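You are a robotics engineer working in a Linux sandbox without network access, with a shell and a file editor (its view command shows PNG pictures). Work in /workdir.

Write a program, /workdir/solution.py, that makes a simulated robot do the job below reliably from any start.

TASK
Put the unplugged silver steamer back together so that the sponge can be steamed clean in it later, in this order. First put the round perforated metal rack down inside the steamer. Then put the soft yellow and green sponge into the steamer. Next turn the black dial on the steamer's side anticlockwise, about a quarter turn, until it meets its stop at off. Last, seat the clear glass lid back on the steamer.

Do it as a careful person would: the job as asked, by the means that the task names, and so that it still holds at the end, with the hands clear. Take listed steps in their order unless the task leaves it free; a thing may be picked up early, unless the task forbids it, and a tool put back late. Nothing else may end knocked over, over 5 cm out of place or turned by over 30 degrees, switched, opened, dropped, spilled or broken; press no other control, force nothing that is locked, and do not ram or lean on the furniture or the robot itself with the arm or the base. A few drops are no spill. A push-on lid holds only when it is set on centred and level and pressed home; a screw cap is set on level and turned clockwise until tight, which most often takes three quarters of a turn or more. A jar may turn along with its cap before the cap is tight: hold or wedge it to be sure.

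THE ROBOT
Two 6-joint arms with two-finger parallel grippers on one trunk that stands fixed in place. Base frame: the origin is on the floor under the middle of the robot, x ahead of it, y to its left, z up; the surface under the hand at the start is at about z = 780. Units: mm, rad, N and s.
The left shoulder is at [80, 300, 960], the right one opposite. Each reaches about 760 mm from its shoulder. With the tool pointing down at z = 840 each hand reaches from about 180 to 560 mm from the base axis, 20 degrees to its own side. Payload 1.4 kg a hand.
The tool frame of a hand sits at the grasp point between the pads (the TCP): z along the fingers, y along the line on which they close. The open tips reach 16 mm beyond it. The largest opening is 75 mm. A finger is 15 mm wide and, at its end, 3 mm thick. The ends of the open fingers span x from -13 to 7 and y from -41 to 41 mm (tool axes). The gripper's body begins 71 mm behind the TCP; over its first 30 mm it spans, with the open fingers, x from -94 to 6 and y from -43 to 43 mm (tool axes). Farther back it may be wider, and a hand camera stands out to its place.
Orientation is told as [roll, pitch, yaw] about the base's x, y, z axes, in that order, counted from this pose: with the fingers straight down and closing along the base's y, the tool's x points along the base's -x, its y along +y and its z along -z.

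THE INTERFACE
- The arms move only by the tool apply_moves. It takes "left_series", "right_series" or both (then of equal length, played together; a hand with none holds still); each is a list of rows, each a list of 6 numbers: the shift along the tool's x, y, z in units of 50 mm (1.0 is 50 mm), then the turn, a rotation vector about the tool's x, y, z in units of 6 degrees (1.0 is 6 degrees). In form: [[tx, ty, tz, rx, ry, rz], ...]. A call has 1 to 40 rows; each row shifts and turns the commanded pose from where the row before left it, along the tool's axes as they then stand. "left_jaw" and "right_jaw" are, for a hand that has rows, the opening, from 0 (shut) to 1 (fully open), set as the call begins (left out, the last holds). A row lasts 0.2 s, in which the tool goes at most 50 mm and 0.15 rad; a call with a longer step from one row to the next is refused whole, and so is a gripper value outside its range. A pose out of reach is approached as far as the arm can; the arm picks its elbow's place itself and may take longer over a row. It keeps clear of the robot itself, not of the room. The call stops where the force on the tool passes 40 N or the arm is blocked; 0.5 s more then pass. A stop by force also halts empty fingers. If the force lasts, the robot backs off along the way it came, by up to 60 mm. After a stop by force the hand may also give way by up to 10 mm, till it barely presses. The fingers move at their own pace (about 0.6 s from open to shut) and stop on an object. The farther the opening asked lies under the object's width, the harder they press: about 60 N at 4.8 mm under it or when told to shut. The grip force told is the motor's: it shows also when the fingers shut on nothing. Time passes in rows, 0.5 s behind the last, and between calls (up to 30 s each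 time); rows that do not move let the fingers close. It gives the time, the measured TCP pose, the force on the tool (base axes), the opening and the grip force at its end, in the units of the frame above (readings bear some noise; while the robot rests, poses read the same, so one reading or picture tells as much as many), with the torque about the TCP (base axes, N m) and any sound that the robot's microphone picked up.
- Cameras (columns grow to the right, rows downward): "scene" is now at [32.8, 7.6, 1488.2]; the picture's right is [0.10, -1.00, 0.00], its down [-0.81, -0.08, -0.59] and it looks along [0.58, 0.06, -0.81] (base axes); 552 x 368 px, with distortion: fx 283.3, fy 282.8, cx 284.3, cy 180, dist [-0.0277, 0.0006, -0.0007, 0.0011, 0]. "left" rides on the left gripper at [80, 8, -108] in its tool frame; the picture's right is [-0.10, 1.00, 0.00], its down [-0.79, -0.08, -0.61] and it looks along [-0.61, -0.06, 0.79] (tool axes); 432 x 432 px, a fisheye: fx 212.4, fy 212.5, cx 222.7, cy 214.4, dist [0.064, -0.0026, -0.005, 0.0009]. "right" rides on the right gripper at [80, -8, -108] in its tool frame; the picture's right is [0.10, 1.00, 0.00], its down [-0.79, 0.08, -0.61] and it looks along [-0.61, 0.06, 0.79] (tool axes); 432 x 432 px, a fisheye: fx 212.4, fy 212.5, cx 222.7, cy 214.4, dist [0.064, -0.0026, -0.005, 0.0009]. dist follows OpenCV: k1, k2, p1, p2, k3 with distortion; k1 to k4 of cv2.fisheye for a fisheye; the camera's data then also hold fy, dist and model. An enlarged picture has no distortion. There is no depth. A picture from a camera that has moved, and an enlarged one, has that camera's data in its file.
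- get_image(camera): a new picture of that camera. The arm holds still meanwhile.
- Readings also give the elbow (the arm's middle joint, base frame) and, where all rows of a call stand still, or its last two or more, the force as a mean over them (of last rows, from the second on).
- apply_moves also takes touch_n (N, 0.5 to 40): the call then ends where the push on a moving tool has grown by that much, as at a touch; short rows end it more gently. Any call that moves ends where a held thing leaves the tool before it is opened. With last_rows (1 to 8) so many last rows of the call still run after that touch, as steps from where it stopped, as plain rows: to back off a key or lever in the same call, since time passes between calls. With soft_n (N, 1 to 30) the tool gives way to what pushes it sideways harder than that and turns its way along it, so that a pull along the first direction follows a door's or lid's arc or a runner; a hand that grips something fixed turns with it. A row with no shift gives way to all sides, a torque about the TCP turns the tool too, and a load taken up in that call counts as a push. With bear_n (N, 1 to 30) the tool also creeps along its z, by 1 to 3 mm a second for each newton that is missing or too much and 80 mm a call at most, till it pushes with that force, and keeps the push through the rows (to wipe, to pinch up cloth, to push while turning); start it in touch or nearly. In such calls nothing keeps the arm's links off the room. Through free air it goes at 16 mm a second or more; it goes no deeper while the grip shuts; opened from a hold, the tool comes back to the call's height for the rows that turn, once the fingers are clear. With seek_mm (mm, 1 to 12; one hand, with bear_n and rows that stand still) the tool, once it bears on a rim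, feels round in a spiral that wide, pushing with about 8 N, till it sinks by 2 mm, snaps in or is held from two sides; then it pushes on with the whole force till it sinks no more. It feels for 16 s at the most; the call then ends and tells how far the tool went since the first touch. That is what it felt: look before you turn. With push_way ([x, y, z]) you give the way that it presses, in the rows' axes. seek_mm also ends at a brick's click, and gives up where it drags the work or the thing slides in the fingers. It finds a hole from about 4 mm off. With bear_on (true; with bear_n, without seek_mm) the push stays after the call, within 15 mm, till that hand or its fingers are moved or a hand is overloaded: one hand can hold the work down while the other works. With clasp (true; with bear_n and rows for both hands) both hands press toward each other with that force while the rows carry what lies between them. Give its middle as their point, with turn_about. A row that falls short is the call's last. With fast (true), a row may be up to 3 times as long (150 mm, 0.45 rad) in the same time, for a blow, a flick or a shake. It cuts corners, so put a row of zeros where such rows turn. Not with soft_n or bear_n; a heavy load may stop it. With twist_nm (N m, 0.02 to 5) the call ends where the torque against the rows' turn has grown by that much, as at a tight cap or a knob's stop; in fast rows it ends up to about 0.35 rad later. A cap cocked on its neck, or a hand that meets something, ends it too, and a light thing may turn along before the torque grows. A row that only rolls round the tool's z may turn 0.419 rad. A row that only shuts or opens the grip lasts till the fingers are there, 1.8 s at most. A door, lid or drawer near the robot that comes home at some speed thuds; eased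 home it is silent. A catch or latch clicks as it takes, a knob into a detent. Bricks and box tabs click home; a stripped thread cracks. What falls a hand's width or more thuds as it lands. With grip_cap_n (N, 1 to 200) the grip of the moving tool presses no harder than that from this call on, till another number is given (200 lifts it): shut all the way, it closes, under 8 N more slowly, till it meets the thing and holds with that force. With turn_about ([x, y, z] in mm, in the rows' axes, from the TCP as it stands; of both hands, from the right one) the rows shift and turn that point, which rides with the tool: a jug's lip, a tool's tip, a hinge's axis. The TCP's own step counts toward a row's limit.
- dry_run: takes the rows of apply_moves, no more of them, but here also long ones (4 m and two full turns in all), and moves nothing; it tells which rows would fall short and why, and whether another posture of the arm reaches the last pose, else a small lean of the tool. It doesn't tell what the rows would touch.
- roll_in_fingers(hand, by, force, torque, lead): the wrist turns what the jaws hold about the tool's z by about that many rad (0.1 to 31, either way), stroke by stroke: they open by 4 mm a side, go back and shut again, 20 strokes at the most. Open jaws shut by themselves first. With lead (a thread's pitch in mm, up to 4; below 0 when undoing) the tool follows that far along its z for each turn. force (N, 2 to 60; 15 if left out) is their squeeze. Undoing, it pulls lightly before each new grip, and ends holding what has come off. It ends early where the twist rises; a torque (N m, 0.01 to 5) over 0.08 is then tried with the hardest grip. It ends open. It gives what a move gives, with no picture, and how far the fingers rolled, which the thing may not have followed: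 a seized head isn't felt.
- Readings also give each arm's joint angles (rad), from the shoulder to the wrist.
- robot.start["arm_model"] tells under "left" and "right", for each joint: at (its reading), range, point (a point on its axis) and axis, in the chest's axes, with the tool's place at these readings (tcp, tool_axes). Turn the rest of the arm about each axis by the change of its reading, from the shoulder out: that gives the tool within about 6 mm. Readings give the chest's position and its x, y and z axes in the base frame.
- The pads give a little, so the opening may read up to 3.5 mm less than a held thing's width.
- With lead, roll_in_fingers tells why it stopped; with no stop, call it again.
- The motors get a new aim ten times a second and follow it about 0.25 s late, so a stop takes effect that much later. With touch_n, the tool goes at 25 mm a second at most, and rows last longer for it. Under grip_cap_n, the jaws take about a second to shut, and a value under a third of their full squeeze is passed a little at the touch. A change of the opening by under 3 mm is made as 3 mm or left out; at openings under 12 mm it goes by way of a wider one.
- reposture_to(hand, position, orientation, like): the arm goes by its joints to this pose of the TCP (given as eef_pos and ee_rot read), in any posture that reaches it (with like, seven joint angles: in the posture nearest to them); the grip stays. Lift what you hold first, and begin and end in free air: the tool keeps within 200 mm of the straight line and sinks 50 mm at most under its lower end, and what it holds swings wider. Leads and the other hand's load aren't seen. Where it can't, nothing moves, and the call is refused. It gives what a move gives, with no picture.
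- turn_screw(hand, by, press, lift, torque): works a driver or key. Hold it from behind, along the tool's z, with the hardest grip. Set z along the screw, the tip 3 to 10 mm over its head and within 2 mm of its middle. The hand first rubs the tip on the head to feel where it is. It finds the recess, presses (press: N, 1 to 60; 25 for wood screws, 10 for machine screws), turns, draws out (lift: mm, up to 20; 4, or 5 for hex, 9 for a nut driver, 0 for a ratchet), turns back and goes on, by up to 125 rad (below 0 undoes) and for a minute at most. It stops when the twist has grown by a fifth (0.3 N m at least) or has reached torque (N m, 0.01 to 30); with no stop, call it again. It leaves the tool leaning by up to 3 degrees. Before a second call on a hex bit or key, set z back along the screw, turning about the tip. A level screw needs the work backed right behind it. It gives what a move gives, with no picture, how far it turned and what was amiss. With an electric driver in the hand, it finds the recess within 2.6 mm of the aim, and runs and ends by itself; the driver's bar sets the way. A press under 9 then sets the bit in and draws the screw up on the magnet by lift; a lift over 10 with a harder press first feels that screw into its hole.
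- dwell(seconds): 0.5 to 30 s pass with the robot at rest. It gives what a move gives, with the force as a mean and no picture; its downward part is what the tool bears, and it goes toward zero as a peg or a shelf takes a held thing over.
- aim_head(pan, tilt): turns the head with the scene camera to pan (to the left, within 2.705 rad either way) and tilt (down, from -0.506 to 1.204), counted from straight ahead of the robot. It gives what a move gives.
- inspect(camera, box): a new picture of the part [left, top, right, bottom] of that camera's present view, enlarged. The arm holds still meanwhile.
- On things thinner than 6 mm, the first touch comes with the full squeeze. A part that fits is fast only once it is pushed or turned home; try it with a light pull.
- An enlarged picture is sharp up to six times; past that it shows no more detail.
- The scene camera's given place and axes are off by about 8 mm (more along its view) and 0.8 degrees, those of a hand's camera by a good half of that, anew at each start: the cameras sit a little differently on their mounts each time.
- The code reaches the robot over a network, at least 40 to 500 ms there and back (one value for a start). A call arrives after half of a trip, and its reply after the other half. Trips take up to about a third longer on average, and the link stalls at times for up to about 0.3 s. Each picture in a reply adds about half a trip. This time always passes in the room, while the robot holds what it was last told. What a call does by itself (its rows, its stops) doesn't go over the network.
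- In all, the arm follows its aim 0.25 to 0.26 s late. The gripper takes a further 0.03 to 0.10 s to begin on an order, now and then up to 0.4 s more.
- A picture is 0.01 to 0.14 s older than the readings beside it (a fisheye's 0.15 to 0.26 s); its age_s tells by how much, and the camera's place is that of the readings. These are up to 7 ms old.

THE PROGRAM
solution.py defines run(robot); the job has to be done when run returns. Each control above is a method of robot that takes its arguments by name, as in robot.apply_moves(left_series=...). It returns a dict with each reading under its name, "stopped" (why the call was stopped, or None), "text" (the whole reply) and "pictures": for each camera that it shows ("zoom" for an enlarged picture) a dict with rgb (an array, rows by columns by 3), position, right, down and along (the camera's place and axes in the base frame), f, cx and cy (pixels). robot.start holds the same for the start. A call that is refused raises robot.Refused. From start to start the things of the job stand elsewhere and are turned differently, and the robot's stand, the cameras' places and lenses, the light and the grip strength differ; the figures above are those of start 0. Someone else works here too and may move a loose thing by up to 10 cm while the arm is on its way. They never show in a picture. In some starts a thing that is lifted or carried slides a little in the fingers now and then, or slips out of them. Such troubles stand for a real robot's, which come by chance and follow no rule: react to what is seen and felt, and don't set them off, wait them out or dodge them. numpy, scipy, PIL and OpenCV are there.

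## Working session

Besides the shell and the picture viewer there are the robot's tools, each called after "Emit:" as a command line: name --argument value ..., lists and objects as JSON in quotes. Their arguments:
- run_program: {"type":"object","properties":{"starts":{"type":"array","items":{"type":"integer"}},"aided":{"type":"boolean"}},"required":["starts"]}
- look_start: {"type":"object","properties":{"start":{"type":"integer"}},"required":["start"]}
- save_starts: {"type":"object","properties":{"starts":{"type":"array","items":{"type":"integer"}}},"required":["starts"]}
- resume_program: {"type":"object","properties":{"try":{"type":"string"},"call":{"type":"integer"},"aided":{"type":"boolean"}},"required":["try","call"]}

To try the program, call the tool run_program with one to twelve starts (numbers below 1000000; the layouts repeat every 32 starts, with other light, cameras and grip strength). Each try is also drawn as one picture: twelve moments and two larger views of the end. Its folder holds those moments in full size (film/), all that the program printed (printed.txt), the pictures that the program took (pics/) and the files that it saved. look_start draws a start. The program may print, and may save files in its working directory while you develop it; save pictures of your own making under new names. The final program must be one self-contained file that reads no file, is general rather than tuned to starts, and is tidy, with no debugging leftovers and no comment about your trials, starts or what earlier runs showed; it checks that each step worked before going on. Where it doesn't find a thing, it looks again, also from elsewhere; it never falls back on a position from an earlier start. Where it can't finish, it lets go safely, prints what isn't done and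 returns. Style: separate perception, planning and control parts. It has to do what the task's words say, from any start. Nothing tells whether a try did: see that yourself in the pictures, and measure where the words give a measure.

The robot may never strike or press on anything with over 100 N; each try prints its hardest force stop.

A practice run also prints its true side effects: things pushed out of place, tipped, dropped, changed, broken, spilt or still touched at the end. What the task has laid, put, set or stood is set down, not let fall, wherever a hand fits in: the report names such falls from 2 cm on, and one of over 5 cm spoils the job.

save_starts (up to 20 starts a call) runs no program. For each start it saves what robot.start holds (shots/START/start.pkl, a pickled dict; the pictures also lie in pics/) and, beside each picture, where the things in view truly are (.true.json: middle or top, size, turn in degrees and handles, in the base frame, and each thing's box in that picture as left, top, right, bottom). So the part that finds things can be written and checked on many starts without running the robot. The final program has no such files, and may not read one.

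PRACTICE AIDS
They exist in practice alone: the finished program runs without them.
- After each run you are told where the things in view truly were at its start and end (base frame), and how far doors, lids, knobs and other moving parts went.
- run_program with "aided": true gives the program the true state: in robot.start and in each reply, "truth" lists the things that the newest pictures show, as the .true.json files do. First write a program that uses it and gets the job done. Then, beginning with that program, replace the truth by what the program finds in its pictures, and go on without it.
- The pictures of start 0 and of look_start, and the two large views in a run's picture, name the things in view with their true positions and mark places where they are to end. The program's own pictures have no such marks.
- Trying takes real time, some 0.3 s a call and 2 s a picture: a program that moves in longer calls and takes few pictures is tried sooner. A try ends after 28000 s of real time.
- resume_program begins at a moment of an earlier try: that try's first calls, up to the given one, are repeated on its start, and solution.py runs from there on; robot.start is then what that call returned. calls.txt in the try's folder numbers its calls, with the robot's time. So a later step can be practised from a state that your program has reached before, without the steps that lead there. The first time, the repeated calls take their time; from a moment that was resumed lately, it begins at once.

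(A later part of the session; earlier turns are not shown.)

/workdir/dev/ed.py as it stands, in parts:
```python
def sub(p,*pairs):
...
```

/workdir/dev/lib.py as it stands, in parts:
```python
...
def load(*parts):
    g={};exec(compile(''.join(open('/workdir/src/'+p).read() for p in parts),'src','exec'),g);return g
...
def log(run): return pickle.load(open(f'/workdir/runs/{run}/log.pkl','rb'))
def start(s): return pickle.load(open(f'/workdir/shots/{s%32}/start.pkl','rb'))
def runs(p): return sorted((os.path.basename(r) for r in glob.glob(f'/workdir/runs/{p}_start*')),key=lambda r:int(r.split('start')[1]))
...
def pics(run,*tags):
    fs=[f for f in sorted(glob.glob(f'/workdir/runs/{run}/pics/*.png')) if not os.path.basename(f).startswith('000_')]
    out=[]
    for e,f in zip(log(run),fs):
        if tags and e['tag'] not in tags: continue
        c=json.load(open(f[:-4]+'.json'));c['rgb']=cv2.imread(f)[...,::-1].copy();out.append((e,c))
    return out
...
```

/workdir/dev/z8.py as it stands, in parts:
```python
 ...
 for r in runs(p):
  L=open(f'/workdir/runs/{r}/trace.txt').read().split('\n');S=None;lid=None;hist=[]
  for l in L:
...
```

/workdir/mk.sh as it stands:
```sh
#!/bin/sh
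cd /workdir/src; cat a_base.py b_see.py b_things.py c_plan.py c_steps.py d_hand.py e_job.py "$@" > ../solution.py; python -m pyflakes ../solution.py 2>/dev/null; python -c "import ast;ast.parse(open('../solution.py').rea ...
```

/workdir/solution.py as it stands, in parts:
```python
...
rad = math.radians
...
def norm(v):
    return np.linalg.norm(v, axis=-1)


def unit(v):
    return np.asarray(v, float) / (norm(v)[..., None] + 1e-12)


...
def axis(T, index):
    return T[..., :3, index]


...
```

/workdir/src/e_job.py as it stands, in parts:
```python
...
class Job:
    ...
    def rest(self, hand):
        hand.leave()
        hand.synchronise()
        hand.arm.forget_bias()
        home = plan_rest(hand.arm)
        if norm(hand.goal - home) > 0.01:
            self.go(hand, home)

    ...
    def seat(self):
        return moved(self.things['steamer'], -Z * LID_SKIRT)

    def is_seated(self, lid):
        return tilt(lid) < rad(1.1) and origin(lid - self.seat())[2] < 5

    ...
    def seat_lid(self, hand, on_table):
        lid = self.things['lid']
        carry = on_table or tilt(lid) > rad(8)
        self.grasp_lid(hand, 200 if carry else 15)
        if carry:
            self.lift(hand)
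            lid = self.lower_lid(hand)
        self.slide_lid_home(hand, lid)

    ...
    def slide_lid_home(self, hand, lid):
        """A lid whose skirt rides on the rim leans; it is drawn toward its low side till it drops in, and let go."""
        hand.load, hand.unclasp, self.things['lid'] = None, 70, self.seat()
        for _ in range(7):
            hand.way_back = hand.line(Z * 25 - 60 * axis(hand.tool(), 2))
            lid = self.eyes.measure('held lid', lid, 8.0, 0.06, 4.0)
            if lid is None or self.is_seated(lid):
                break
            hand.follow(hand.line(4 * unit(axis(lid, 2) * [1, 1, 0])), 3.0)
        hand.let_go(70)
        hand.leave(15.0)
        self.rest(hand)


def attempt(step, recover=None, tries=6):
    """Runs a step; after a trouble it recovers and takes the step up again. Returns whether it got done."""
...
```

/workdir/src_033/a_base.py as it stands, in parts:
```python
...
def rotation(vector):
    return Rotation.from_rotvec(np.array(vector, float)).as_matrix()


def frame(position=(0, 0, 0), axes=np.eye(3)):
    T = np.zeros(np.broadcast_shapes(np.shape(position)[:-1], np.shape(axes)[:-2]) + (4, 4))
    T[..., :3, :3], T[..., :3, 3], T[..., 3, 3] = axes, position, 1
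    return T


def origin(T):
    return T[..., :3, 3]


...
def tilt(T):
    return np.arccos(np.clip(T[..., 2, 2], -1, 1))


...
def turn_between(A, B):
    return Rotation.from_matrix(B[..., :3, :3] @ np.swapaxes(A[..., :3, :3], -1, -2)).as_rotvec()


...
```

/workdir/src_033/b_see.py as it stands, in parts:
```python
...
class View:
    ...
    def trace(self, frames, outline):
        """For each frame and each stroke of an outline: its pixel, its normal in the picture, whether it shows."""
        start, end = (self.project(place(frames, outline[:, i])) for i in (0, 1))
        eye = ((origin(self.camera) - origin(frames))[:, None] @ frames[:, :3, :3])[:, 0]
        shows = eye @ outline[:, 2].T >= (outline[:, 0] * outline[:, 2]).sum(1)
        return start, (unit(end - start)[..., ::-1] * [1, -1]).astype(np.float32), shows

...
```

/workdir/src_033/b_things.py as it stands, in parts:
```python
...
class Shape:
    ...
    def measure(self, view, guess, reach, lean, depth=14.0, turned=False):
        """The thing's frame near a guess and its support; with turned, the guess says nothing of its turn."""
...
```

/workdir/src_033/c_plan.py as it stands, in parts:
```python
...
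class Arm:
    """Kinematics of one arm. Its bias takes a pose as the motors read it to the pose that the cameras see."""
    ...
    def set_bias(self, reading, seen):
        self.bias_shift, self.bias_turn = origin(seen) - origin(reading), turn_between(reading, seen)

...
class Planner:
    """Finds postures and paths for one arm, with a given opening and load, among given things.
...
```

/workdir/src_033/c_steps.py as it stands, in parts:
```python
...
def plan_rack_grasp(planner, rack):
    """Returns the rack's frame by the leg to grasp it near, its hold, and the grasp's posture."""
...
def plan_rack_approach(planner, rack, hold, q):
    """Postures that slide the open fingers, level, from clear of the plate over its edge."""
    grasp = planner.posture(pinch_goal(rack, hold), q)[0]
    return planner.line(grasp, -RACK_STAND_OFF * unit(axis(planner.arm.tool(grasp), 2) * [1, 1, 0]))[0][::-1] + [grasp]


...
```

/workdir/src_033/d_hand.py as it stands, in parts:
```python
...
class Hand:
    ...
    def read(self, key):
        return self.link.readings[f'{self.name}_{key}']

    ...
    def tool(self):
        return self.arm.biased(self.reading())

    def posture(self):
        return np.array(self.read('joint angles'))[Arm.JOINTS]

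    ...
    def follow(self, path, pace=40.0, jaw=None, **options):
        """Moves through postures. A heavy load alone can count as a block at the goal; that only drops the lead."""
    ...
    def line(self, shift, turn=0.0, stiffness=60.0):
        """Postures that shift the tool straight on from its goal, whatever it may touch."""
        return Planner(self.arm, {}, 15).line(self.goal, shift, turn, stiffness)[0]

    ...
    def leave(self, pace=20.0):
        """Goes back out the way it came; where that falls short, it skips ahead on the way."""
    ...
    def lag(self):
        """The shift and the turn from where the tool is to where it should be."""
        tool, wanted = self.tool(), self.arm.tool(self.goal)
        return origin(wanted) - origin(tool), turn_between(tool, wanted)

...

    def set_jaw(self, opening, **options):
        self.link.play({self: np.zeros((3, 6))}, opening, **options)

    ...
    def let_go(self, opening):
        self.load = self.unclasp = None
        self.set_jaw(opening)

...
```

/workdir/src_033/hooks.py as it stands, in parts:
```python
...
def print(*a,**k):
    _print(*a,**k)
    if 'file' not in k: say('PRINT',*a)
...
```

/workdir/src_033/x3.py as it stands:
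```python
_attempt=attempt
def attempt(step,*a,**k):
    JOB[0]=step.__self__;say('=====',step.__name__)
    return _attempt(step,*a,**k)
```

```bash
cd /workdir/dev; cat > w2.py <<'E'
from lib import *
g=load('a_base.py','b_see.py','b_things.py');tilt=g['tilt']
for r in ['034_start47','034_start51','034_start59','033_start83','034_start65','034_start72']:
    for e,c in pics(r):
        for name,guess,T,q,a,k in e.get('fits',[]):
            if name=='held lid' and a[:3]==(8.0,0.06,4.0) and e['readings']['left_finger_force']<25:
                v=g['View'](c);v.camera=e['camera'];o=[]
                for args in ((8,.06,4),(14,.16,6),(14,.2,8)):
                    T2,q2=g['SHAPES']['held lid'].measure(v,guess,*args);o.append('%.2f t%.1f z%.1f'%(q2,np.degrees(tilt(T2)),T2[2,3]))
                t=e['truth'].get('lid',{});print(r[9:],e['n'],t.get('tilt'),t.get('centre'),' | '.join(o))
E
python w2.py
```

```text
47 245 16 [581.0, 51.0, 1061.0] 0.28 t2.1 z1007.9 | 0.30 t3.9 z1010.5 | 0.34 t14.9 z1010.0
47 247 16 [582.0, 51.0, 1061.0] 0.30 t1.8 z1009.7 | 0.33 t15.7 z1011.2 | 0.30 t1.9 z1010.5
47 249 17 [582.0, 50.0, 1062.0] 0.30 t2.0 z1011.1 | 0.32 t16.1 z1012.2 | 0.34 t16.1 z1012.1
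47 251 17 [583.0, 50.0, 1063.0] 0.30 t2.2 z1012.5 | 0.30 t0.9 z1010.3 | 0.33 t16.8 z1011.5
47 253 19 [584.0, 48.0, 1064.0] 0.31 t2.5 z1013.3 | 0.33 t0.8 z1013.4 | 0.32 t0.9 z1013.4
47 255 22 [586.0, 46.0, 1067.0] 0.31 t1.0 z1014.0 | 0.31 t1.1 z1013.5 | 0.31 t1.1 z1012.4
47 284 4 [574.0, 51.0, 1051.0] 0.57 t4.6 z1018.4 | 0.57 t4.6 z1018.4 | 0.57 t4.6 z1018.4
47 286 4 [575.0, 51.0, 1051.0] 0.60 t4.6 z1018.4 | 0.60 t4.6 z1018.4 | 0.60 t4.6 z1018.4
47 288 4 [578.0, 49.0, 1051.0] 0.58 t3.9 z1018.9 | 0.59 t3.9 z1018.8 | 0.59 t3.9 z1018.8
47 290 4 [578.0, 48.0, 1051.0] 0.58 t4.0 z1018.8 | 0.58 t4.0 z1018.7 | 0.58 t4.0 z1018.7
47 292 4 [579.0, 48.0, 1051.0] 0.57 t4.3 z1018.8 | 0.57 t4.3 z1018.8 | 0.58 t4.3 z1018.8
47 294 4 [579.0, 48.0, 1051.0] 0.58 t4.7 z1019.2 | 0.58 t4.7 z1019.2 | 0.58 t4.7 z1019.2
47 296 5 [579.0, 48.0, 1052.0] 0.56 t4.8 z1019.6 | 0.56 t4.8 z1019.6 | 0.56 t4.8 z1019.6
47 327 3 [588.0, 61.0, 1050.0] 0.59 t3.1 z1017.9 | 0.59 t3.2 z1018.0 | 0.59 t3.2 z1018.0
47 329 3 [590.0, 61.0, 1051.0] 0.57 t3.2 z1018.9 | 0.58 t3.2 z1018.9 | 0.58 t3.2 z1018.9
47 331 3 [593.0, 61.0, 1051.0] 0.55 t3.1 z1018.9 | 0.56 t3.1 z1018.8 | 0.56 t3.1 z1018.7
47 333 3 [594.0, 55.0, 1050.0] 0.58 t2.3 z1017.7 | 0.58 t2.3 z1017.6 | 0.58 t2.3 z1017.6
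47 335 2 [594.0, 50.0, 1049.0] 0.56 t1.5 z1016.6 | 0.56 t1.5 z1016.6 | 0.56 t1.5 z1016.6
47 337 0 [596.0, 45.0, 1045.0] 0.56 t0.4 z1012.5 | 0.56 t0.3 z1012.2 | 0.56 t0.3 z1012.2
51 317 2 [588.0, -78.0, 1049.0] 0.48 t2.1 z1016.1 | 0.48 t2.1 z1016.1 | 0.48 t2.1 z1016.1
51 319 2 [588.0, -77.0, 1049.0] 0.47 t2.0 z1016.2 | 0.47 t2.0 z1016.2 | 0.47 t2.0 z1016.2
51 321 2 [586.0, -76.0, 1049.0] 0.45 t1.9 z1015.9 | 0.45 t1.9 z1016.2 | 0.45 t1.9 z1016.1
51 323 0 [583.0, -75.0, 1045.0] 0.45 t0.2 z1011.5 | 0.45 t0.2 z1011.5 | 0.45 t0.2 z1011.5
59 260 0 [557.0, 55.0, 1045.0] 0.44 t0.6 z1012.0 | 0.44 t0.6 z1012.1 | 0.44 t0.6 z1012.2
83 43 0 [590.0, -70.0, 1045.0] 0.50 t0.1 z1011.9 | 0.50 t0.1 z1011.9 | 0.50 t0.1 z1011.9
83 81 9 [591.0, -71.0, 1061.0] 0.50 t0.1 z1011.9 | 0.50 t0.1 z1011.9 | 0.50 t0.1 z1011.9
83 99 2 [586.0, -66.0, 1049.0] 0.37 t2.7 z1018.2 | 0.38 t2.4 z1017.1 | 0.38 t2.4 z1017.2
83 101 2 [588.0, -67.0, 1049.0] 0.37 t2.5 z1017.9 | 0.38 t2.5 z1017.7 | 0.40 t2.5 z1017.7
83 155 3 [594.0, -73.0, 1050.0] 0.42 t2.4 z1017.1 | 0.42 t2.4 z1017.0 | 0.42 t2.4 z1017.0
83 157 2 [592.0, -71.0, 1049.0] 0.42 t2.2 z1015.7 | 0.42 t2.2 z1015.7 | 0.42 t2.2 z1015.8
83 159 2 [589.0, -69.0, 1049.0] 0.41 t2.0 z1016.3 | 0.41 t1.9 z1016.7 | 0.41 t1.9 z1016.9
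83 161 0 [587.0, -68.0, 1045.0] 0.40 t0.2 z1011.7 | 0.40 t0.2 z1011.8 | 0.40 t0.2 z1011.9
83 178 3 [580.0, -63.0, 1050.0] 0.38 t3.1 z1018.4 | 0.38 t3.1 z1018.6 | 0.38 t3.1 z1018.7
83 180 3 [582.0, -65.0, 1050.0] 0.37 t3.0 z1018.5 | 0.37 t3.0 z1018.3 | 0.37 t3.0 z1018.3
83 182 2 [585.0, -67.0, 1049.0] 0.37 t2.7 z1018.2 | 0.37 t2.7 z1018.1 | 0.37 t2.7 z1018.0
83 184 0 [589.0, -68.0, 1045.0] 0.41 t0.1 z1012.8 | 0.42 t0.0 z1012.2 | 0.42 t0.0 z1012.0
65 164 0 [414.0, -41.0, 1045.0] 0.41 t0.2 z1013.2 | 0.41 t0.3 z1013.1 | 0.41 t0.2 z1012.9
72 155 2 [465.0, -58.0, 1049.0] 0.41 t2.3 z1012.5 | 0.42 t2.4 z1017.6 | 0.42 t2.4 z1017.7
72 157 0 [468.0, -60.0, 1045.0] 0.45 t0.3 z1013.0 | 0.45 t0.3 z1013.1 | 0.45 t1.2 z1007.3
```

```bash
cd /workdir/dev; python - <<'E'
from ed import sub
sub('e_job.py',(('        """A lid whose skirt rides on the rim leans;',"        hand.let_go(70)\n        hand.leave(15.0)\n        self.rest(hand)\n\n\ndef attempt"),
'''        """A lid whose skirt rides on the rim leans; it is drawn toward its low side till it drops in or sticks."""
        hand.load, hand.unclasp, self.things['lid'] = None, 70, self.seat()
        with contextlib.suppress(Trouble):
            for _ in range(7):
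                lid = self.eyes.measure('held lid', lid, 8.0, 0.06, 4.0)
                if lid is None or self.is_seated(lid) or norm(hand.lag()[0][:2]) > 8:
                    break
                hand.follow(hand.line(4 * unit(axis(lid, 2) * [1, 1, 0])), 3.0)
        hand.relax()
        hand.way_back = hand.line(Z * 25 - 60 * axis(hand.tool(), 2))
'''),
("tilt(lid) > rad(8)","tilt(lid) > rad(3.8)"),("tries=6","tries=9"))
sub('d_hand.py',("    def set_jaw(self","""    def relax(self):
        \"\"\"Brings the command to where the arm is, so that the tool pushes on nothing.\"\"\"
        self.goal, self.sag, self.drag = self.posture(), np.zeros(6), np.zeros(6)
        self.follow([self.goal], 8.0)

    def set_jaw(self"""))
E
cd ..; ./mk.sh hooks.py x3.py; sed -n '/def slide_lid_home/,/^def attempt/p' solution.py; awk '/===== put_lid/{n++} n>=1' runs/034_start51/trace.txt | grep -vE 'PLUG|TRUE (dial|rack|sponge)|measure<find ' | grep -B12 -A8 '!! 286' | cut -c1-150
```

```text
    def slide_lid_home(self, hand, lid):
        """A lid whose skirt rides on the rim leans; it is drawn toward its low side till it drops in or sticks."""
        hand.load, hand.unclasp, self.things['lid'] = None, 70, self.seat()
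        with contextlib.suppress(Trouble):
            for _ in range(7):
                lid = self.eyes.measure('held lid', lid, 8.0, 0.06, 4.0)
                if lid is None or self.is_seated(lid) or norm(hand.lag()[0][:2]) > 8:
                    break
                hand.follow(hand.line(4 * unit(axis(lid, 2) * [1, 1, 0])), 3.0)
        hand.relax()
        hand.way_back = hand.line(Z * 25 - 60 * axis(hand.tool(), 2))
        hand.let_go(70)
        hand.leave(15.0)
        self.rest(hand)


def attempt(step, recover=None, tries=9):
===== put_lid
  278 l go<grasp_lid [349 244 882][ 5 27  0] lag [1 0 0] 0.4 sag [0 0 0 0 0 0] F [ 2 -1  0] op 70.4
    280 fit knob sight<grasp_lid 0.64 [398.  240.7 798.4] yaw 7 tilt 5.9 high -18 off [ 5. -7. 18.] [-2. -6.  2.]
  281 l grasp_lid<seat_lid [360 238 868][14 28  0] lag [-1  1 -1] 0.3 sag [0 0 0 0 0 0] F [-1  2  4] op 70.4
    282 fit knob sight<grasp_lid 0.59 [390.  244.8 778.5] yaw 2 tilt 1.3 high -108 off [-3. -3. -1.] [-1.  0. -3.]
  283 l grasp_lid<seat_lid [397 248 836][23 28  0] lag [0 1 0] 0.2 sag [0 0 0 0 0 0] F [-5  2  2] op 70.4
  284 l jaw grip<grasp_lid [397 248 837][23 28  0] op 42.2
      TRUE lid c [379.0, 254.0, 834.0] y -142.0 t 5
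  285 l lift<seat_lid [382 253 860][24 31  4] lag [15 -4 20] 5.5 sag [0 0 0 0 0 0] F [ 1  1 -8] op 42.2
      TRUE lid c [393.0, 248.0, 811.0] y -144.0 t 0
   !! 286 stopped in row 6 (left hand): the held thing left the tool; the commanded pose is now the measured one [('stopped in row 6 (left hand)', 'th
  286 l lift<seat_lid [407 247 926][22 24 -3] lag [0 0 0] 0.1 sag [0 0 0 0 0 0] F [0 0 0] op 0.0
PRINT put_lid: a move fell short: stopped in row 6 (left hand): the held thing left the tool; the commanded pose is now the measured one
  287 l jaw let_go<recover [406 247 926][22 24 -3] op 70.1
  289 l go<rest [ 234  627 1009][62 60  0] lag [ 0 -1  1] 0.5 sag [0 0 0 0 0 0] F [-1 -4 -2] op 70.1
  294 l go<grasp_lid [345 243 884][ 4 27 -1] lag [-1  1 -3] 0.8 sag [0 0 0 0 0 0] F [0 2 2] op 70.1
    296 fit knob sight<grasp_lid 0.62 [392.4 240.  798.5] yaw 8 tilt 6.3 high -20 off [ 4. -8. 19.] [-2. -6.  4.]
  297 l grasp_lid<seat_lid [355 239 867][14 28  0] lag [-1  0  0] 0.4 sag [0 0 0 0 0 0] F [-1  2  0] op 70.1
    298 fit knob sight<grasp_lid 0.62 [385.3 244.8 778.2] yaw 3 tilt 1.2 high -142 off [-3. -3. -2.] [-1.  1. -1.]
```

```bash
cd /workdir/dev; cat > w3.py <<'E'
from lib import *
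import re
out=[]
for r in runs('031')+runs('032')+runs('033')+runs('034')+runs('030')+runs('029'):
    try: L=log(r)
    except Exception: continue
    f=[e['readings']['left_finger_force'] for e in L if 38<e['readings']['left_opening']<48 and e['readings']['left_finger_force']>25]
    t=open(f'/workdir/runs/{r}/trace.txt').read()
    sl=re.findall(r'!! \d+ stopped[^\n]*left the tool[^\n]*\n\s+\d+ [lr] (\w+)',t)
    out.append((np.median(f) if f else 0,r,sl))
for f,r,sl in sorted(out): print('%.0f'%f,r[1:].replace('_start','/'),*sl,end=' | ')
E
python w3.py
```

```text
0 29/33 | 0 30/66 | 0 31/47 | 0 33/87 lift | 48 29/87 both both seat_lid | 49 29/83 twist | 50 34/67 | 50 34/69 lift | 50 32/83 | 50 33/83 | 50 34/51 both both both lift | 50 32/44 lift | 51 31/44 both lift | 51 33/44 | 52 31/56 twist lift | 52 30/87 | 52 31/58 lift seat_lid | 52 32/87 | 52 31/66 | 52 33/46 | 53 29/66 | 53 31/50 | 53 32/46 lift | 53 29/40 twist | 53 31/46 both both | 53 34/72 | 54 29/35 | 54 31/57 | 54 32/60 | 54 31/60 | 54 32/35 | 54 33/35 lower_lid | 54 33/60 | 54 30/35 | 55 34/47 both | 55 34/71 | 55 34/39 | 55 29/37 | 55 31/39 | 55 34/59 | 56 34/70 | 56 29/42 | 58 32/33 | 58 33/33 | 58 34/65 | 58 30/33 | 59 31/52 | 59 32/52 | 59 33/52 | 60 34/63 | 60 34/64 | 60 31/54 | 
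```

```bash
cd /workdir/dev; sed -i "s/^for r in runs.*/for r in sum((runs('0%d'%k) for k in range(18,29)),[]):/" w3.py; python w3.py
```

```text
Traceback (most recent call last):
  File "/workdir/dev/w3.py", line 7, in <module>
    f=[e['readings']['left_finger_force'] for e in L if 38<e['readings']['left_opening']<48 and e['readings']['left_finger_force']>25]
                                                           ~^^^^^^^^^^^^
TypeError: tuple indices must be integers or slices, not str
```

```bash
cd /workdir/dev; sed -i "s/    try: L=log(r)/    try: L=log(r);L[0]['readings']/" w3.py; python w3.py
```

```text
0 18/32 | 0 18/55 | 0 18/61 | 0 19/0 | 0 19/16 | 0 19/19 | 0 19/23 | 0 19/29 | 0 19/30 | 0 20/0 both | 0 20/19 | 0 20/29 | 0 20/30 | 0 21/0 both both both | 0 21/19 | 0 21/29 | 0 21/30 both | 0 23/30 | 0 23/4 | 0 24/0 both | 0 24/2 | 0 24/30 | 0 27/55 | 50 25/55 | 50 18/36 | 51 18/62 | 51 25/62 | 51 25/43 | 52 26/55 | 52 28/55 | 52 25/53 | 53 18/34 | 53 25/34 | 54 18/49 | 54 25/49 | 54 18/45 | 54 18/53 | 55 18/48 | 55 25/61 | 56 18/38 | 60 18/41 | 60 25/32 | 
```

```bash
cd /workdir/runs; grep -l 'has been moved\|where it was' */printed.txt | while read f; do echo $f $(grep -h 'has been moved\|where it was' $f | head -2); done; cd ../dev; cat > w4.py <<'E'
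from lib import *
import re
for r in sum((runs('0%d'%k) for k in range(18,35)),[]):
    try: L=open(f'/workdir/runs/{r}/trace.txt').read().split('\n')
    except Exception: continue
    last={};step=''
    for i,l in enumerate(L):
        m=re.match(r'\s+TRUE (rack|sponge|lid) c (\[.*?\])',l)
        if m:
            c=np.array(eval(m[2]));n=m[1]
            if n in last and last[n][2]<815 and abs(c[2]-last[n][2])<2 and np.linalg.norm(c-last[n])>18:
                nxt=[x for x in L[i:i+6] if 'TRUE' not in x and 'PLUG' not in x][:1]
                print(r,n,last[n],c,nxt[0][:70] if nxt else '')
            last[n]=c
E
python w4.py
```

```text
017_start0/printed.txt put_rack: the right hand does not see the steamer where it was put_rack: the right hand does not see the steamer where it was
017_start17/printed.txt put_rack: the right hand does not see the steamer where it was put_rack: the right hand does not see the steamer where it was
017_start2/printed.txt put_rack: the right hand does not see the rack where it was
017_start4/printed.txt put_rack: the right hand does not see the steamer where it was put_rack: the right hand does not see the steamer where it was
017_start5/printed.txt put_rack: the right hand does not see the steamer where it was put_rack: the right hand does not see the steamer where it was
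017_start6/printed.txt put_rack: the right hand does not see the rack where it was put_rack: the right hand does not see the rack where it was
017_start9/printed.txt put_rack: the right hand does not see the steamer where it was put_rack: the right hand does not see the steamer where it was
018_start55/printed.txt put_rack: the left hand does not see the steamer where it was put_rack: the left hand does not see the steamer where it was
018_start61/printed.txt put_sponge: the right hand does not see the steamer where it was put_sponge: the right hand does not see the steamer where it was
029_start33/printed.txt put_sponge: the right hand does not see the steamer where it was put_sponge: the right hand does not see the steamer where it was
018_start36 lid [501. 231. 811.] [519. 226. 811.]   144 l jaw grip<pick_lid [498 234 842][18 27  0] op 0.0
018_start49 lid [494. 290. 811.] [525. 292. 811.]   178 l jaw grip<pick_lid [487 298 839][26 28  0] op 0.0
018_start61 lid [424. 396. 811.] [492. 327. 811.]   45 l go<stand_off_rack [371  83 907][-36  20 -90] lag [ 1 -1  4] 0.7
029_start35 lid [479. 284. 811.] [514. 287. 811.]   139 l jaw grip<pick_lid [477 292 837][15 28  0] op 0.0
```

Emit:
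run_program --starts '[73,74,75,76,77,78,79,80,81,82,84,85]' --aided true

```text
start 73: the program ran to its end; ended at 653 s after 257 calls; force stops 0; side effects: none; picture: runs/035_start73/film.png
truly, at the start (base frame, mm): steaming rack middle [581.0, -235.0, 810.0], turned -175.0 degrees; food steamer middle [530.0, 38.0, 900.0], turned -13.0 degrees; sponge middle [323.0, -331.0, 796.0]; food steamer heat dial middle [505.0, -75.0, 832.0], turned to 120.0 degrees (shut 210.0, open 0.0); food steamer lid middle [411.0, 318.0, 811.0], turned 84.0 degrees; food steamer cord middle [704.0, 78.0, 792.0]; net mat middle [697.0, -542.0, 782.0], its own corners [[848.0, -680.0, 783.0], [851.0, -407.0, 781.0], [562.0, -389.0, 781.0], [543.0, -677.0, 782.0]], 100% lying open; raw flower cracker middle [828.0, 220.0, 786.0]
truly, at the end (base frame, mm): food steamer middle [531.0, 41.0, 900.0], turned -13.0 degrees; food steamer heat dial middle [505.0, -72.0, 832.0], turned to 209.9 degrees (shut 210.0, open 0.0); food steamer lid middle [533.0, 40.0, 1045.0], turned 12.0 degrees
truly, parts that move: food steamer heat dial turns from 210 (shut) to 0 (open) degrees: 120 at the start, 119.3 to 210 on the way, 209.9 at the end
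turn_dial: the fingers missed the dial's bar

start 74: the program ran to its end; ended at 361 s after 154 calls; force stops 0; side effects: none; picture: runs/035_start74/film.png
truly, at the start (base frame, mm): steaming rack middle [620.0, -304.0, 810.0], turned 92.0 degrees; food steamer middle [526.0, -24.0, 900.0], turned -19.0 degrees; sponge middle [333.0, -280.0, 796.0]; food steamer heat dial middle [489.0, -133.0, 832.0], turned to 120.0 degrees (shut 210.0, open 0.0); food steamer lid middle [443.0, 293.0, 811.0], turned 114.0 degrees; food steamer cord middle [729.0, 53.0, 792.0]; net mat middle [747.0, -542.0, 782.0], its own corners [[898.0, -680.0, 783.0], [901.0, -407.0, 781.0], [612.0, -389.0, 781.0], [593.0, -677.0, 782.0]], 100% lying open; food steamer plug middle [771.0, -80.0, 801.0], turned 90.0 degrees
truly, at the end (base frame, mm): food steamer middle [526.0, -24.0, 900.0], turned -19.0 degrees; food steamer heat dial middle [488.0, -133.0, 832.0], turned to 209.7 degrees (shut 210.0, open 0.0); food steamer lid middle [526.0, -25.0, 1045.0], turned 61.0 degrees
truly, parts that move: food steamer heat dial turns from 210 (shut) to 0 (open) degrees: 120 at the start, 119.7 to 210 on the way, 209.7 at the end

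start 75: the program ran to its end; ended at 560 s after 233 calls; force stops 0; side effects: none; picture: runs/035_start75/film.png
truly, at the start (base frame, mm): steaming rack middle [672.0, -274.0, 810.0], turned 171.0 degrees; food steamer middle [581.0, -26.0, 900.0], turned -87.0 degrees; sponge middle [364.0, -299.0, 796.0]; food steamer heat dial middle [466.0, -33.0, 832.0], turned to 120.0 degrees (shut 210.0, open 0.0); food steamer lid middle [525.0, 295.0, 811.0], turned 21.0 degrees
truly, at the end (base frame, mm): food steamer middle [589.0, -28.0, 900.0], turned -87.0 degrees; food steamer heat dial middle [473.0, -34.0, 832.0], turned to 210.0 degrees (shut 210.0, open 0.0); food steamer lid middle [589.0, -29.0, 1045.0], turned -36.0 degrees
truly, parts that move: food steamer heat dial turns from 210 (shut) to 0 (open) degrees: 120 at the start, 120 to 210 on the way, 210 at the end

start 76: the program ran to its end; ended at 560 s after 259 calls; force stops 0; side effects: none; picture: runs/035_start76/film.png
truly, at the start (base frame, mm): steaming rack middle [643.0, -277.0, 810.0], turned 103.0 degrees; food steamer middle [594.0, -11.0, 900.0], turned -24.0 degrees; sponge middle [442.0, -279.0, 796.0]; food steamer heat dial middle [547.0, -116.0, 832.0], turned to 120.0 degrees (shut 210.0, open 0.0); food steamer lid middle [438.0, 294.0, 811.0], turned -87.0 degrees
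truly, at the end (base frame, mm): food steamer middle [607.0, -15.0, 900.0], turned -24.0 degrees; food steamer heat dial middle [559.0, -120.0, 832.0], turned to 209.9 degrees (shut 210.0, open 0.0); food steamer lid middle [605.0, -16.0, 1045.0], turned -134.0 degrees
truly, parts that move: food steamer heat dial turns from 210 (shut) to 0 (open) degrees: 120 at the start, 119.7 to 210 on the way, 209.9 at the end
put_lid: the lid is not down on its seat

start 77: the program ran to its end; ended at 494 s after 221 calls; force stops 1, the hardest at 40 N; side effects: none; picture: runs/035_start77/film.png
truly, at the start (base frame, mm): steaming rack middle [597.0, -358.0, 810.0], turned 84.0 degrees; food steamer middle [445.0, -47.0, 900.0], turned -142.0 degrees; sponge middle [321.0, -351.0, 796.0]; food steamer heat dial middle [375.0, 44.0, 832.0], turned to 120.0 degrees (shut 210.0, open 0.0); food steamer lid middle [374.0, 239.0, 811.0], turned -89.0 degrees; net mat middle [697.0, -592.0, 782.0], its own corners [[848.0, -730.0, 783.0], [851.0, -457.0, 781.0], [562.0, -439.0, 781.0], [543.0, -727.0, 782.0]], 100% lying open
truly, at the end (base frame, mm): food steamer middle [442.0, -48.0, 900.0], turned -140.0 degrees; food steamer heat dial middle [368.0, 40.0, 832.0], turned to 210.0 degrees (shut 210.0, open 0.0); food steamer lid middle [442.0, -46.0, 1045.0], turned -48.0 degrees
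truly, parts that move: food steamer heat dial turns from 210 (shut) to 0 (open) degrees: 120 at the start, 116.5 to 210 on the way, 210 at the end
turn_dial: the fingers missed the dial's bar
turn_dial: the fingers missed the dial's bar
put_lid: a move fell short: stopped in row 1 (left hand): the force on the tool passed its limit at 40 N (the readings are from after the stop); the commanded pose is now the measured one

start 78: the program ran to its end; ended at 583 s after 263 calls; force stops 1, the hardest at 40 N; side effects: none; picture: runs/035_start78/film.png
truly, at the start (base frame, mm): steaming rack middle [623.0, -272.0, 810.0], turned 100.0 degrees; food steamer middle [591.0, -8.0, 900.0], turned -100.0 degrees; sponge middle [351.0, -219.0, 796.0]; food steamer heat dial middle [477.0, 12.0, 832.0], turned to 120.0 degrees (shut 210.0, open 0.0); food steamer lid middle [460.0, 304.0, 811.0], turned -103.0 degrees; net mat middle [747.0, -542.0, 782.0], its own corners [[898.0, -680.0, 783.0], [901.0, -407.0, 781.0], [612.0, -389.0, 781.0], [593.0, -677.0, 782.0]], 100% lying open
truly, at the end (base frame, mm): food steamer middle [598.0, -9.0, 900.0], turned -100.0 degrees; food steamer heat dial middle [485.0, 11.0, 832.0], turned to 209.9 degrees (shut 210.0, open 0.0); food steamer lid middle [599.0, -8.0, 1045.0], turned -166.0 degrees
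truly, parts that move: food steamer heat dial turns from 210 (shut) to 0 (open) degrees: 120 at the start, 118.5 to 210 on the way, 209.9 at the end
put_lid: a move fell short: stopped in row 14 (left hand): the force on the tool passed its limit at 40 N (the readings are from after the stop); the commanded pose is now the measured one

start 79: the program ran to its end; ended at 575 s after 255 calls; force stops 0; side effects: none; picture: runs/035_start79/film.png
truly, at the start (base frame, mm): steaming rack middle [628.0, -262.0, 810.0], turned -33.0 degrees; food steamer middle [587.0, 40.0, 900.0], turned -72.0 degrees; sponge middle [406.0, -247.0, 796.0]; food steamer heat dial middle [478.0, 4.0, 832.0], turned to 120.0 degrees (shut 210.0, open 0.0); food steamer lid middle [411.0, 327.0, 811.0], turned -180.0 degrees; net mat middle [747.0, -542.0, 782.0], its own corners [[898.0, -680.0, 783.0], [901.0, -407.0, 781.0], [612.0, -389.0, 781.0], [593.0, -677.0, 782.0]], 100% lying open; food steamer plug middle [770.0, -80.0, 801.0], turned 90.0 degrees
truly, at the end (base frame, mm): food steamer middle [596.0, 47.0, 900.0], turned -72.0 degrees; food steamer heat dial middle [486.0, 11.0, 832.0], turned to 210.0 degrees (shut 210.0, open 0.0); food steamer lid middle [594.0, 46.0, 1045.0], turned 115.0 degrees
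truly, parts that move: food steamer heat dial turns from 210 (shut) to 0 (open) degrees: 120 at the start, 119.4 to 210 on the way, 210 at the end
return_steamer: a move fell short: stopped in row 5 (right hand): the held thing left the tool; the commanded pose is now the measured one

start 80: the program ran to its end; ended at 546 s after 246 calls; force stops 0; side effects: none; picture: runs/035_start80/film.png
truly, at the start (base frame, mm): steaming rack middle [626.0, -234.0, 810.0], turned -106.0 degrees; food steamer middle [603.0, 50.0, 900.0], turned -90.0 degrees; sponge middle [340.0, -209.0, 796.0]; food steamer heat dial middle [488.0, 50.0, 832.0], turned to 120.0 degrees (shut 210.0, open 0.0); food steamer lid middle [394.0, 334.0, 811.0], turned 160.0 degrees; net mat middle [747.0, -492.0, 782.0], its own corners [[898.0, -630.0, 783.0], [901.0, -357.0, 781.0], [612.0, -339.0, 781.0], [593.0, -627.0, 782.0]], 100% lying open
truly, at the end (base frame, mm): food steamer middle [597.0, 51.0, 900.0], turned -89.0 degrees; food steamer heat dial middle [482.0, 48.0, 832.0], turned to 209.7 degrees (shut 210.0, open 0.0); food steamer lid middle [599.0, 52.0, 1045.0], turned 96.0 degrees
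truly, parts that move: food steamer heat dial turns from 210 (shut) to 0 (open) degrees: 120 at the start, 118.7 to 210 on the way, 209.7 at the end

start 81: the program ran to its end; ended at 616 s after 254 calls; force stops 0; side effects: none; picture: runs/035_start81/film.png
truly, at the start (base frame, mm): steaming rack middle [662.0, -306.0, 810.0], turned 3.0 degrees; food steamer middle [607.0, 11.0, 900.0], turned -90.0 degrees; sponge middle [509.0, -347.0, 796.0]; food steamer heat dial middle [492.0, 11.0, 832.0], turned to 120.0 degrees (shut 210.0, open 0.0); food steamer lid middle [494.0, 290.0, 811.0], turned 172.0 degrees
truly, at the end (base frame, mm): food steamer middle [602.0, 19.0, 900.0], turned -88.0 degrees; food steamer heat dial middle [486.0, 15.0, 832.0], turned to 209.9 degrees (shut 210.0, open 0.0); food steamer lid middle [603.0, 19.0, 1045.0], turned 122.0 degrees
truly, parts that move: food steamer heat dial turns from 210 (shut) to 0 (open) degrees: 120 at the start, 119.3 to 210 on the way, 209.9 at the end

start 82: the program ran to its end; ended at 463 s after 276 calls; force stops 0; side effects: none; picture: runs/035_start82/film.png
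truly, at the start (base frame, mm): steaming rack middle [628.0, -223.0, 810.0], turned -52.0 degrees; food steamer middle [603.0, 50.0, 900.0], turned -90.0 degrees; sponge middle [422.0, -299.0, 796.0]; food steamer heat dial middle [488.0, 50.0, 832.0], turned to 120.0 degrees (shut 210.0, open 0.0); food steamer lid middle [372.0, 300.0, 811.0], turned 96.0 degrees; net mat middle [747.0, -492.0, 782.0], its own corners [[898.0, -630.0, 783.0], [901.0, -357.0, 781.0], [612.0, -339.0, 781.0], [593.0, -627.0, 782.0]], 100% lying open
truly, at the end (base frame, mm): steaming rack middle [642.0, -240.0, 818.0], turned -54.0 degrees; food steamer middle [610.0, 56.0, 900.0], turned -89.0 degrees; sponge middle [420.0, -299.0, 796.0]; food steamer heat dial middle [495.0, 54.0, 832.0], turned to 120.0 degrees (shut 210.0, open 0.0); food steamer lid middle [372.0, 300.0, 811.0], turned 96.0 degrees
truly, parts that move: food steamer heat dial turns from 210 (shut) to 0 (open) degrees: 120 at the start, 120 to 120 on the way, 120 at the end
put_rack: the right hand does not see the rack where it was
put_rack: the rack is not to be seen in the steamer
put_rack: the rack is not to be seen in the steamer
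put_rack: the rack is not to be seen in the steamer
put_rack: the rack is not to be seen in the steamer
put_rack: the rack is not to be seen in the steamer
put_rack: the rack is not to be seen in the steamer
put_rack: the rack is not to be seen in the steamer
put_rack: the rack is not to be seen in the steamer
Not done: put the rack in, put the sponge in, put the steamer back, turn the dial off, seat the lid.

start 84: the program ran to its end; ended at 578 s after 241 calls; force stops 0; side effects: none; picture: runs/035_start84/film.png
truly, at the start (base frame, mm): steaming rack middle [633.0, -245.0, 810.0], turned -178.0 degrees; food steamer middle [591.0, 44.0, 900.0], turned -91.0 degrees; sponge middle [483.0, -219.0, 796.0]; food steamer heat dial middle [476.0, 47.0, 832.0], turned to 120.0 degrees (shut 210.0, open 0.0); food steamer lid middle [424.0, 334.0, 811.0], turned 74.0 degrees; net mat middle [747.0, -492.0, 782.0], its own corners [[898.0, -630.0, 783.0], [901.0, -357.0, 781.0], [612.0, -339.0, 781.0], [593.0, -627.0, 782.0]], 100% lying open
truly, at the end (base frame, mm): food steamer middle [593.0, 46.0, 900.0], turned -91.0 degrees; food steamer heat dial middle [478.0, 48.0, 832.0], turned to 210.0 degrees (shut 210.0, open 0.0); food steamer lid middle [593.0, 47.0, 1045.0], turned 8.0 degrees
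truly, parts that move: food steamer heat dial turns from 210 (shut) to 0 (open) degrees: 120 at the start, 119.5 to 210 on the way, 210 at the end

start 85: the program ran to its end; ended at 501 s after 228 calls; force stops 0; side effects: none; picture: runs/035_start85/film.png
truly, at the start (base frame, mm): steaming rack middle [611.0, -284.0, 810.0], turned 34.0 degrees; food steamer middle [603.0, 0.0, 900.0], turned -90.0 degrees; sponge middle [355.0, -220.0, 796.0]; food steamer heat dial middle [488.0, 0.0, 832.0], turned to 120.0 degrees (shut 210.0, open 0.0); food steamer lid middle [355.0, 227.0, 811.0], turned 95.0 degrees; net mat middle [747.0, -542.0, 782.0], its own corners [[898.0, -680.0, 783.0], [901.0, -407.0, 781.0], [612.0, -389.0, 781.0], [593.0, -677.0, 782.0]], 100% lying open
truly, at the end (base frame, mm): food steamer middle [597.0, -1.0, 900.0], turned -90.0 degrees; food steamer heat dial middle [482.0, 0.0, 832.0], turned to 210.0 degrees (shut 210.0, open 0.0); food steamer lid middle [597.0, -1.0, 1045.0], turned 158.0 degrees
truly, parts that move: food steamer heat dial turns from 210 (shut) to 0 (open) degrees: 120 at the start, 119.2 to 210 on the way, 210 at the end
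```

```bash
cd /workdir/dev; python sm.py 035 3 | cut -c1-200; awk '/l go<rest/{c++} c>=1' ../runs/035_start82/trace.txt | grep -vE 'PLUG|TRUE (dial|lid)| both ' | grep -B22 -A22 'does not see the rack' | cut -c1-160
```

```text
73 pot [530  38] moved 3 rack [2, -2, 865] t0.0 .40/53(54) .51/44(45) .89/1(0) sponge [-18, -5, 911] t dial 209.9 lid [2, -1, 1045] t0.0
       turn_dial: the fingers missed the dial's bar
74 pot [526 -24] moved 0 rack [0, -2, 865] t0.0 .56/45(45) .86/1(0) sponge [-8, -13, 911] t dial 209.7 lid [0, -1, 1045] t0.0
75 pot [581 -26] moved 8 rack [1, -1, 865] t0.0 .78/46(45) .94/2(0) sponge [-17, -15, 911] t dial 210.0 lid [0, -1, 1045] t0.0
76 pot [594 -11] moved 14 rack [1, -1, 865] t0.0 .63/44(45) .94/3(0) sponge [-15, -10, 911] t dial 209.9 lid [-2, -1, 1045] t0.0
       put_lid: the lid is not down on its seat
77 pot [445 -47] moved 3 rack [1, -3, 865] t0.0 .70/45(45) .92/3(0) sponge [-13, -3, 911] t dial 210.0 lid [0, 2, 1045] t0.0
       turn_dial: the fingers missed the dial's bar
       turn_dial: the fingers missed the dial's bar
        !! 201 stopped in row 1 (left hand): the force on the tool passed its limit at 40 N (the readings are from af
78 pot [591  -8] moved 7 rack [2, -1, 865] t0.0 .60/44(45) .92/2(0) sponge [-5, -1, 911] t dial 209.9 lid [1, 1, 1045] t0.0
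        !! 218 stopped in row 14 (left hand): the force on the tool passed its limit at 40 N (the readings are from a
       put_lid: a move fell short: stopped in row 14 (left hand): the force on the tool pas
79 pot [587  40] moved 11 rack [1, -1, 865] t0.0 .69/46(45) .93/1(0) sponge [-9, -6, 911] t dial 210.0 lid [-2, -1, 1045] t0.0
        !! 151 stopped in row 5 (right hand): the held thing left the tool; the commanded pose is now the measured on
       return_steamer: a move fell short: stopped in row 5 (right hand): the held thing lef
80 pot [603  50] moved 6 rack [3, 0, 865] t0.0 .55/58(58) .78/45(45) .82/45(45) .92/1(0) sponge [-21, -3, 911] t dial 209.7 lid [2, 1, 1045] t0.0
81 pot [607  11] moved 9 rack [0, -2, 865] t0.0 .49/58(59) .75/45(46) .82/45(46) .93/3(0) sponge [-20, 4, 911] t dial 209.9 lid [1, 0, 1045] t0.0
82 pot [603  50] moved 9 rack [32, -296, 818] t45.0 .05/24(45) .04/26(45) .04/23(45) .03/58(45) .04/22(45) .05/21(45) .05/23(45) .04/21(45) sponge [-190, -355, 796] t dial 120.0 lid [-238, 244, 811] t
       put_rack: the right hand does not see the rack where it was
       put_rack: the rack is not to be seen in the steamer
       put_rack: the rack is not to be seen in the steamer
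84 pot [591  44] moved 3 rack [1, -2, 865] t0.0 .70/45(45) .76/44(45) .93/1(0) sponge [-21, -9, 911] t dial 210.0 lid [0, 1, 1045] t0.0
85 pot [603   0] moved 6 rack [1, -1, 865] t0.0 .63/54(54) .93/2(0) sponge [-13, -9, 911] t dial 210.0 lid [0, 0, 1045] t0.0
  41 l jaw let_go<release_rim [ 492  104 1010][ 3 52  1] op 51.9
  42 l leave<release_rim [ 450  103 1099][ 2 51  0] lag [0 0 2] 0.4 sag [0 0 0 0 0 0] F [ 0  1 -2] op 51.9
      TRUE steamer c [491.0, 11.0, 900.0] y -90.0 t 0
  43 r jaw let_go<release_rim [ 507  -90 1009][ 4 43 -1] op 52.1
  44 r leave<release_rim [ 456  -94 1089][ 5 43 -1] lag [0 0 3] 0.5 sag [0 0 0 0 0 0] F [ 0  0 -3] op 52.1
  45 l go<rest [ 234  626 1010][62 60  0] lag [0 1 0] 0.1 sag [0 0 0 0 0 0] F [2 2 2] op 51.9
  46 r go<rest [ 234 -628 1010][-62  60   0] lag [0 1 0] 0.2 sag [0 0 0 0 0 0] F [ 0 -3  1] op 52.1
    48 fit steamer measure<find 0.70 [ 488.6    8.5 1021.3] yaw 180 tilt 0.6 high 92 off [-3.  2.  1.] [  0.   0. -90.]
    50 fit rack measure<find 0.91 [ 623.1 -227.4  840. ] yaw 24 tilt 0.0 high 8 off [-1.  1.  0.] [-0. -0. 24.]
  51 r go<stand_off_rack [ 517 -289  918][14 12 91] lag [1 0 2] 0.3 sag [0 0 0 0 0 0] F [ 1 -1  2] op 40.1
    53 fit rack sight<stand_off_rack 0.52 [ 633.4 -220.2  828.3] yaw -95 tilt 1.9 high 146 off [ 10.   7. -12.] [1. 2. 0.]
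      TRUE rack c [642.0, -240.0, 818.0] y -54.0 t 45
  54 r stand_off_rack<pick_rack [ 560 -278  844][14  5 90] lag [ 0  0 -3] 0.7 sag [0 0 0 0 0 0] F [-2  0  3] op 40.1
  55 r settle<stand_off_rack [ 561 -278  844][14  5 90] lag [-1  0 -2] 0.5 sag [0 0 0 0 0 0] F [-1  0  3] op 40.1
  56 r settle<stand_off_rack [ 561 -278  844][14  5 90] lag [-1  0 -2] 0.6 sag [0 0 0 1 0 0] F [-2  0  3] op 40.0
    legs_shown 0.07 yaw 24
    legs_shown 0.11 yaw 84
      TRUE sponge c [420.0, -299.0, 796.0]
  59 r leave<pick_rack [ 503 -294  923][14 11 90] lag [ 2 -1  6] 0.6 sag [0 0 0 1 0 0] F [ 3  0 -3] op 40.1
  60 r go<stand_off_rack [ 529 -305  910][23  6 90] lag [1 0 0] 0.4 sag [0 0 0 0 0 0] F [-2  1  4] op 40.1
    62 fit rack measure<shifted 0.08 [ 531.6 -288.6  848.5] yaw 19 tilt 1.7 high 164 off [ -7. -17.   8.] [ 0.  2. -6.]
    63 fit rack sight<stand_off_rack 0.15 [ 639.9 -243.4  853.9] yaw -156 tilt 1.3 high -13 off [ 17. -16.  14.] [-0. -1. -1.]
PRINT put_rack: the right hand does not see the rack where it was
  64 r go<rest [ 233 -626 1008][-62  60   0] lag [1 0 2] 0.3 sag [0 0 0 0 0 0] F [ 2 -2  0] op 40.1
    66 fit steamer measure<find 0.71 [ 488.7    8.5 1021.2] yaw 180 tilt 0.6 high 89 off [-3.  2.  1.] [  0.   0. -90.]
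    68 fit rack measure<find 0.05 [ 335.1 -182.8  859.8] yaw 10 tilt 1.5 high -4 off [17.  3. 20.] [-0. -1. 10.]
    69 fit rack measure<find 0.06 [657.3 329.9 834.4] yaw -16 tilt 0.5 high -8 off [ 3. -0. -6.] [ -0.  -1. -16.]
    70 fit rack measure<find 0.07 [479.  159.  853.1] yaw -20 tilt 2.8 high -138 off [-7. -9. 13.] [ -2.   2. -20.]
    73 fit rack measure<find 0.06 [ 322.6 -183.   870.6] yaw -17 tilt 0.7 high -97 off [ 5.  3. 31.] [ -1.  -0. -17.]
    74 fit rack measure<find 0.08 [ 625.  -142.   826.7] yaw -12 tilt 4.7 high -127 off [  7.  -4. -13.] [ -4.   2. -12.]
    75 fit rack measure<find 0.08 [499.  174.1 829.4] yaw 6 tilt 3.3 high 161 off [  7.  -6. -11.] [1. 3. 6.]
    78 fit rack measure<find 0.05 [638.4 347.3 811.7] yaw -22 tilt 2.0 high -98 off [-16.  11. -28.] [ -2.  -0. -22.]
    79 fit rack measure<find 0.08 [482.5 194.2 833.1] yaw 16 tilt 1.8 high 152 off [-9.  2. -7.] [ 1.  1. 16.]
    80 fit rack measure<find 0.04 [ 330.  -184.6  835. ] yaw -2 tilt 2.6 high 144 off [18.  1. -5.] [ 2.  2. -2.]
  81 l go<look_inside [ 450    2 1070][  4  65 164] lag [-1 -1 -1] 0.1 sag [0 0 0 0 0 0] F [1 0 1] op 0.0
    82 fit steamer sight<check_steamer 0.57 [ 490.6   20.7 1016.1] yaw 179 tilt 2.8 high 72 off [ 2. 12. -4.] [ 3. -1. -0.]
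    rack_inside 0.05 [487.5   7.1 894.4] yaw 28 tilt 24.0 high -168 rel [ -13.1   -3.9 -153. ]
PRINT put_rack: the rack is not to be seen in the steamer
  85 l go<rest [ 235  626 1009][61 60  0] lag [-1  1  1] 0.4 sag [0 0 0 0 0 0] F [ 1  2 -1] op 0.0
    88 fit steamer measure<find 0.71 [ 488.5    8.5 1021.4] yaw 180 tilt 0.6 high 92 off [-3.  3.  1.] [  0.   0. -90.]
    90 fit rack measure<find 0.05 [ 319.5 -193.3  828.2] yaw 28 tilt 0.8 high -178 off [  1.  -7. -12.] [ 0.  1. 28.]
    91 fit rack measure<find 0.07 [478.5 158.8 853.9] yaw -20 tilt 2.5 high -145 off [-13.  -9.  14.] [ -2.   2. -20.]
    92 fit rack measure<find 0.06 [643.8 335.9 848.2] yaw -13 tilt 1.5 high 90 off [-10.   6.   8.] [  2.   0. -13.]
    95 fit rack measure<find 0.05 [ 323.9 -183.4  868.2] yaw 27 tilt 0.7 high -95 off [ 6.  3. 28.] [-1.  0. 27.]
    96 fit rack measure<find 0.09 [ 626.4 -141.6  826.4] yaw -18 tilt 5.2 high -129 off [  8.  -4. -14.] [ -5.   3. -18.]
```

```bash
cd /workdir/dev; cat > w5.py <<'E'
from lib import *
g=load('a_base.py','b_see.py','b_things.py','c_plan.py','c_steps.py');globals().update(g)
e=[e for e in log('035_start82') if e['n']==53][0];R=e['readings'];things=e['things']
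arm=Arm(start(82),'right');q=np.array(R['right_joint angles'])[arm.JOINTS]
P=Planner(arm,things,40,None,'rack')
rack,hold,grasp=plan_rack_grasp(P,things['rack'])
def show(path):
    for q in path:
        T,gaps=P.gaps(q[None]);print(T[0,:3,3],np.degrees(q).round(),'hand gap %.0f'%gaps[0,:-8].min(),gaps[0,-8:].round())
show(plan_rack_approach(P,rack,hold,grasp));print({k:origin(v) for k,v in things.items()})
name,guess,seen,*_=e['fits'][0];reading=arm.tool(q)
turn=rotation(turn_between(seen,guess));arm.set_bias(reading,frame(origin(guess),turn)@frame(-origin(seen))@reading);print(arm.bias_shift,np.degrees(arm.bias_turn))
show(plan_rack_approach(P,rack,hold,q))
E
python w5.py
```

```text
[ 518.3 -289.8  850.2] [-13.  43. 140. -79.  63.  84.] hand gap -2 [ 43.  45.  59. 100. 117. 145. 181. 221.]
[ 541.6 -282.5  847.5] [-11.  48. 134. -81.  66.  86.] hand gap -2 [ 33.  27.  36.  82. 124. 146. 178. 215.]
[ 552.  -281.   844.9] [-11.  49. 131. -79.  66.  86.] hand gap -1 [ 32.  23.  29.  76. 125. 149. 178. 213.]
[ 570.2 -276.1  840.5] [ -9.  54. 126. -82.  67.  87.] hand gap -1 [ 20.   6.   6.  54. 103. 150. 174. 206.]
[ 584.  -273.   840.1] [ -9.  54. 123. -79.  67.  87.] hand gap 7 [ 22.   7.  -0.  50.  99. 149. 175. 205.]
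{'sponge': array([ 416.9, -302.8,  796. ]), 'lid': array([371.5, 297.5, 780. ]), 'steamer': array([ 488.6,    8.5, 1020. ]), 'dial': array([373.6,   9.1, 832. ]), 'rack': array([ 623.1, -227.4,  840. ])}
[-13.   -5.2   9.7] [-1.1 -1.6 -0.2]
[ 559.9 -277.9  841.5] [ -9.  56. 125. -83.  67.  89.] hand gap -10 [ 19.   6.  10.  57. 105. 148. 171. 201.]
[ 563.  -277.4  841. ] [ -9.  57. 124. -83.  67.  89.] hand gap -7 [ 18.   4.   7.  54. 103. 149. 171. 201.]
[ 565.9 -276.5  841.4] [ -8.  57. 123. -83.  68.  89.] hand gap -4 [ 17.   4.   5.  53. 102. 150. 171. 200.]
[ 569.9 -276.2  840. ] [ -8.  57. 122. -81.  67.  88.] hand gap -1 [ 19.   5.   5.  53. 103. 152. 172. 201.]
[ 584. -273.  840.] [ -8.  57. 119. -78.  68.  88.] hand gap 5 [ 21.   7.  -0.  50.  99. 149. 174. 200.]
```

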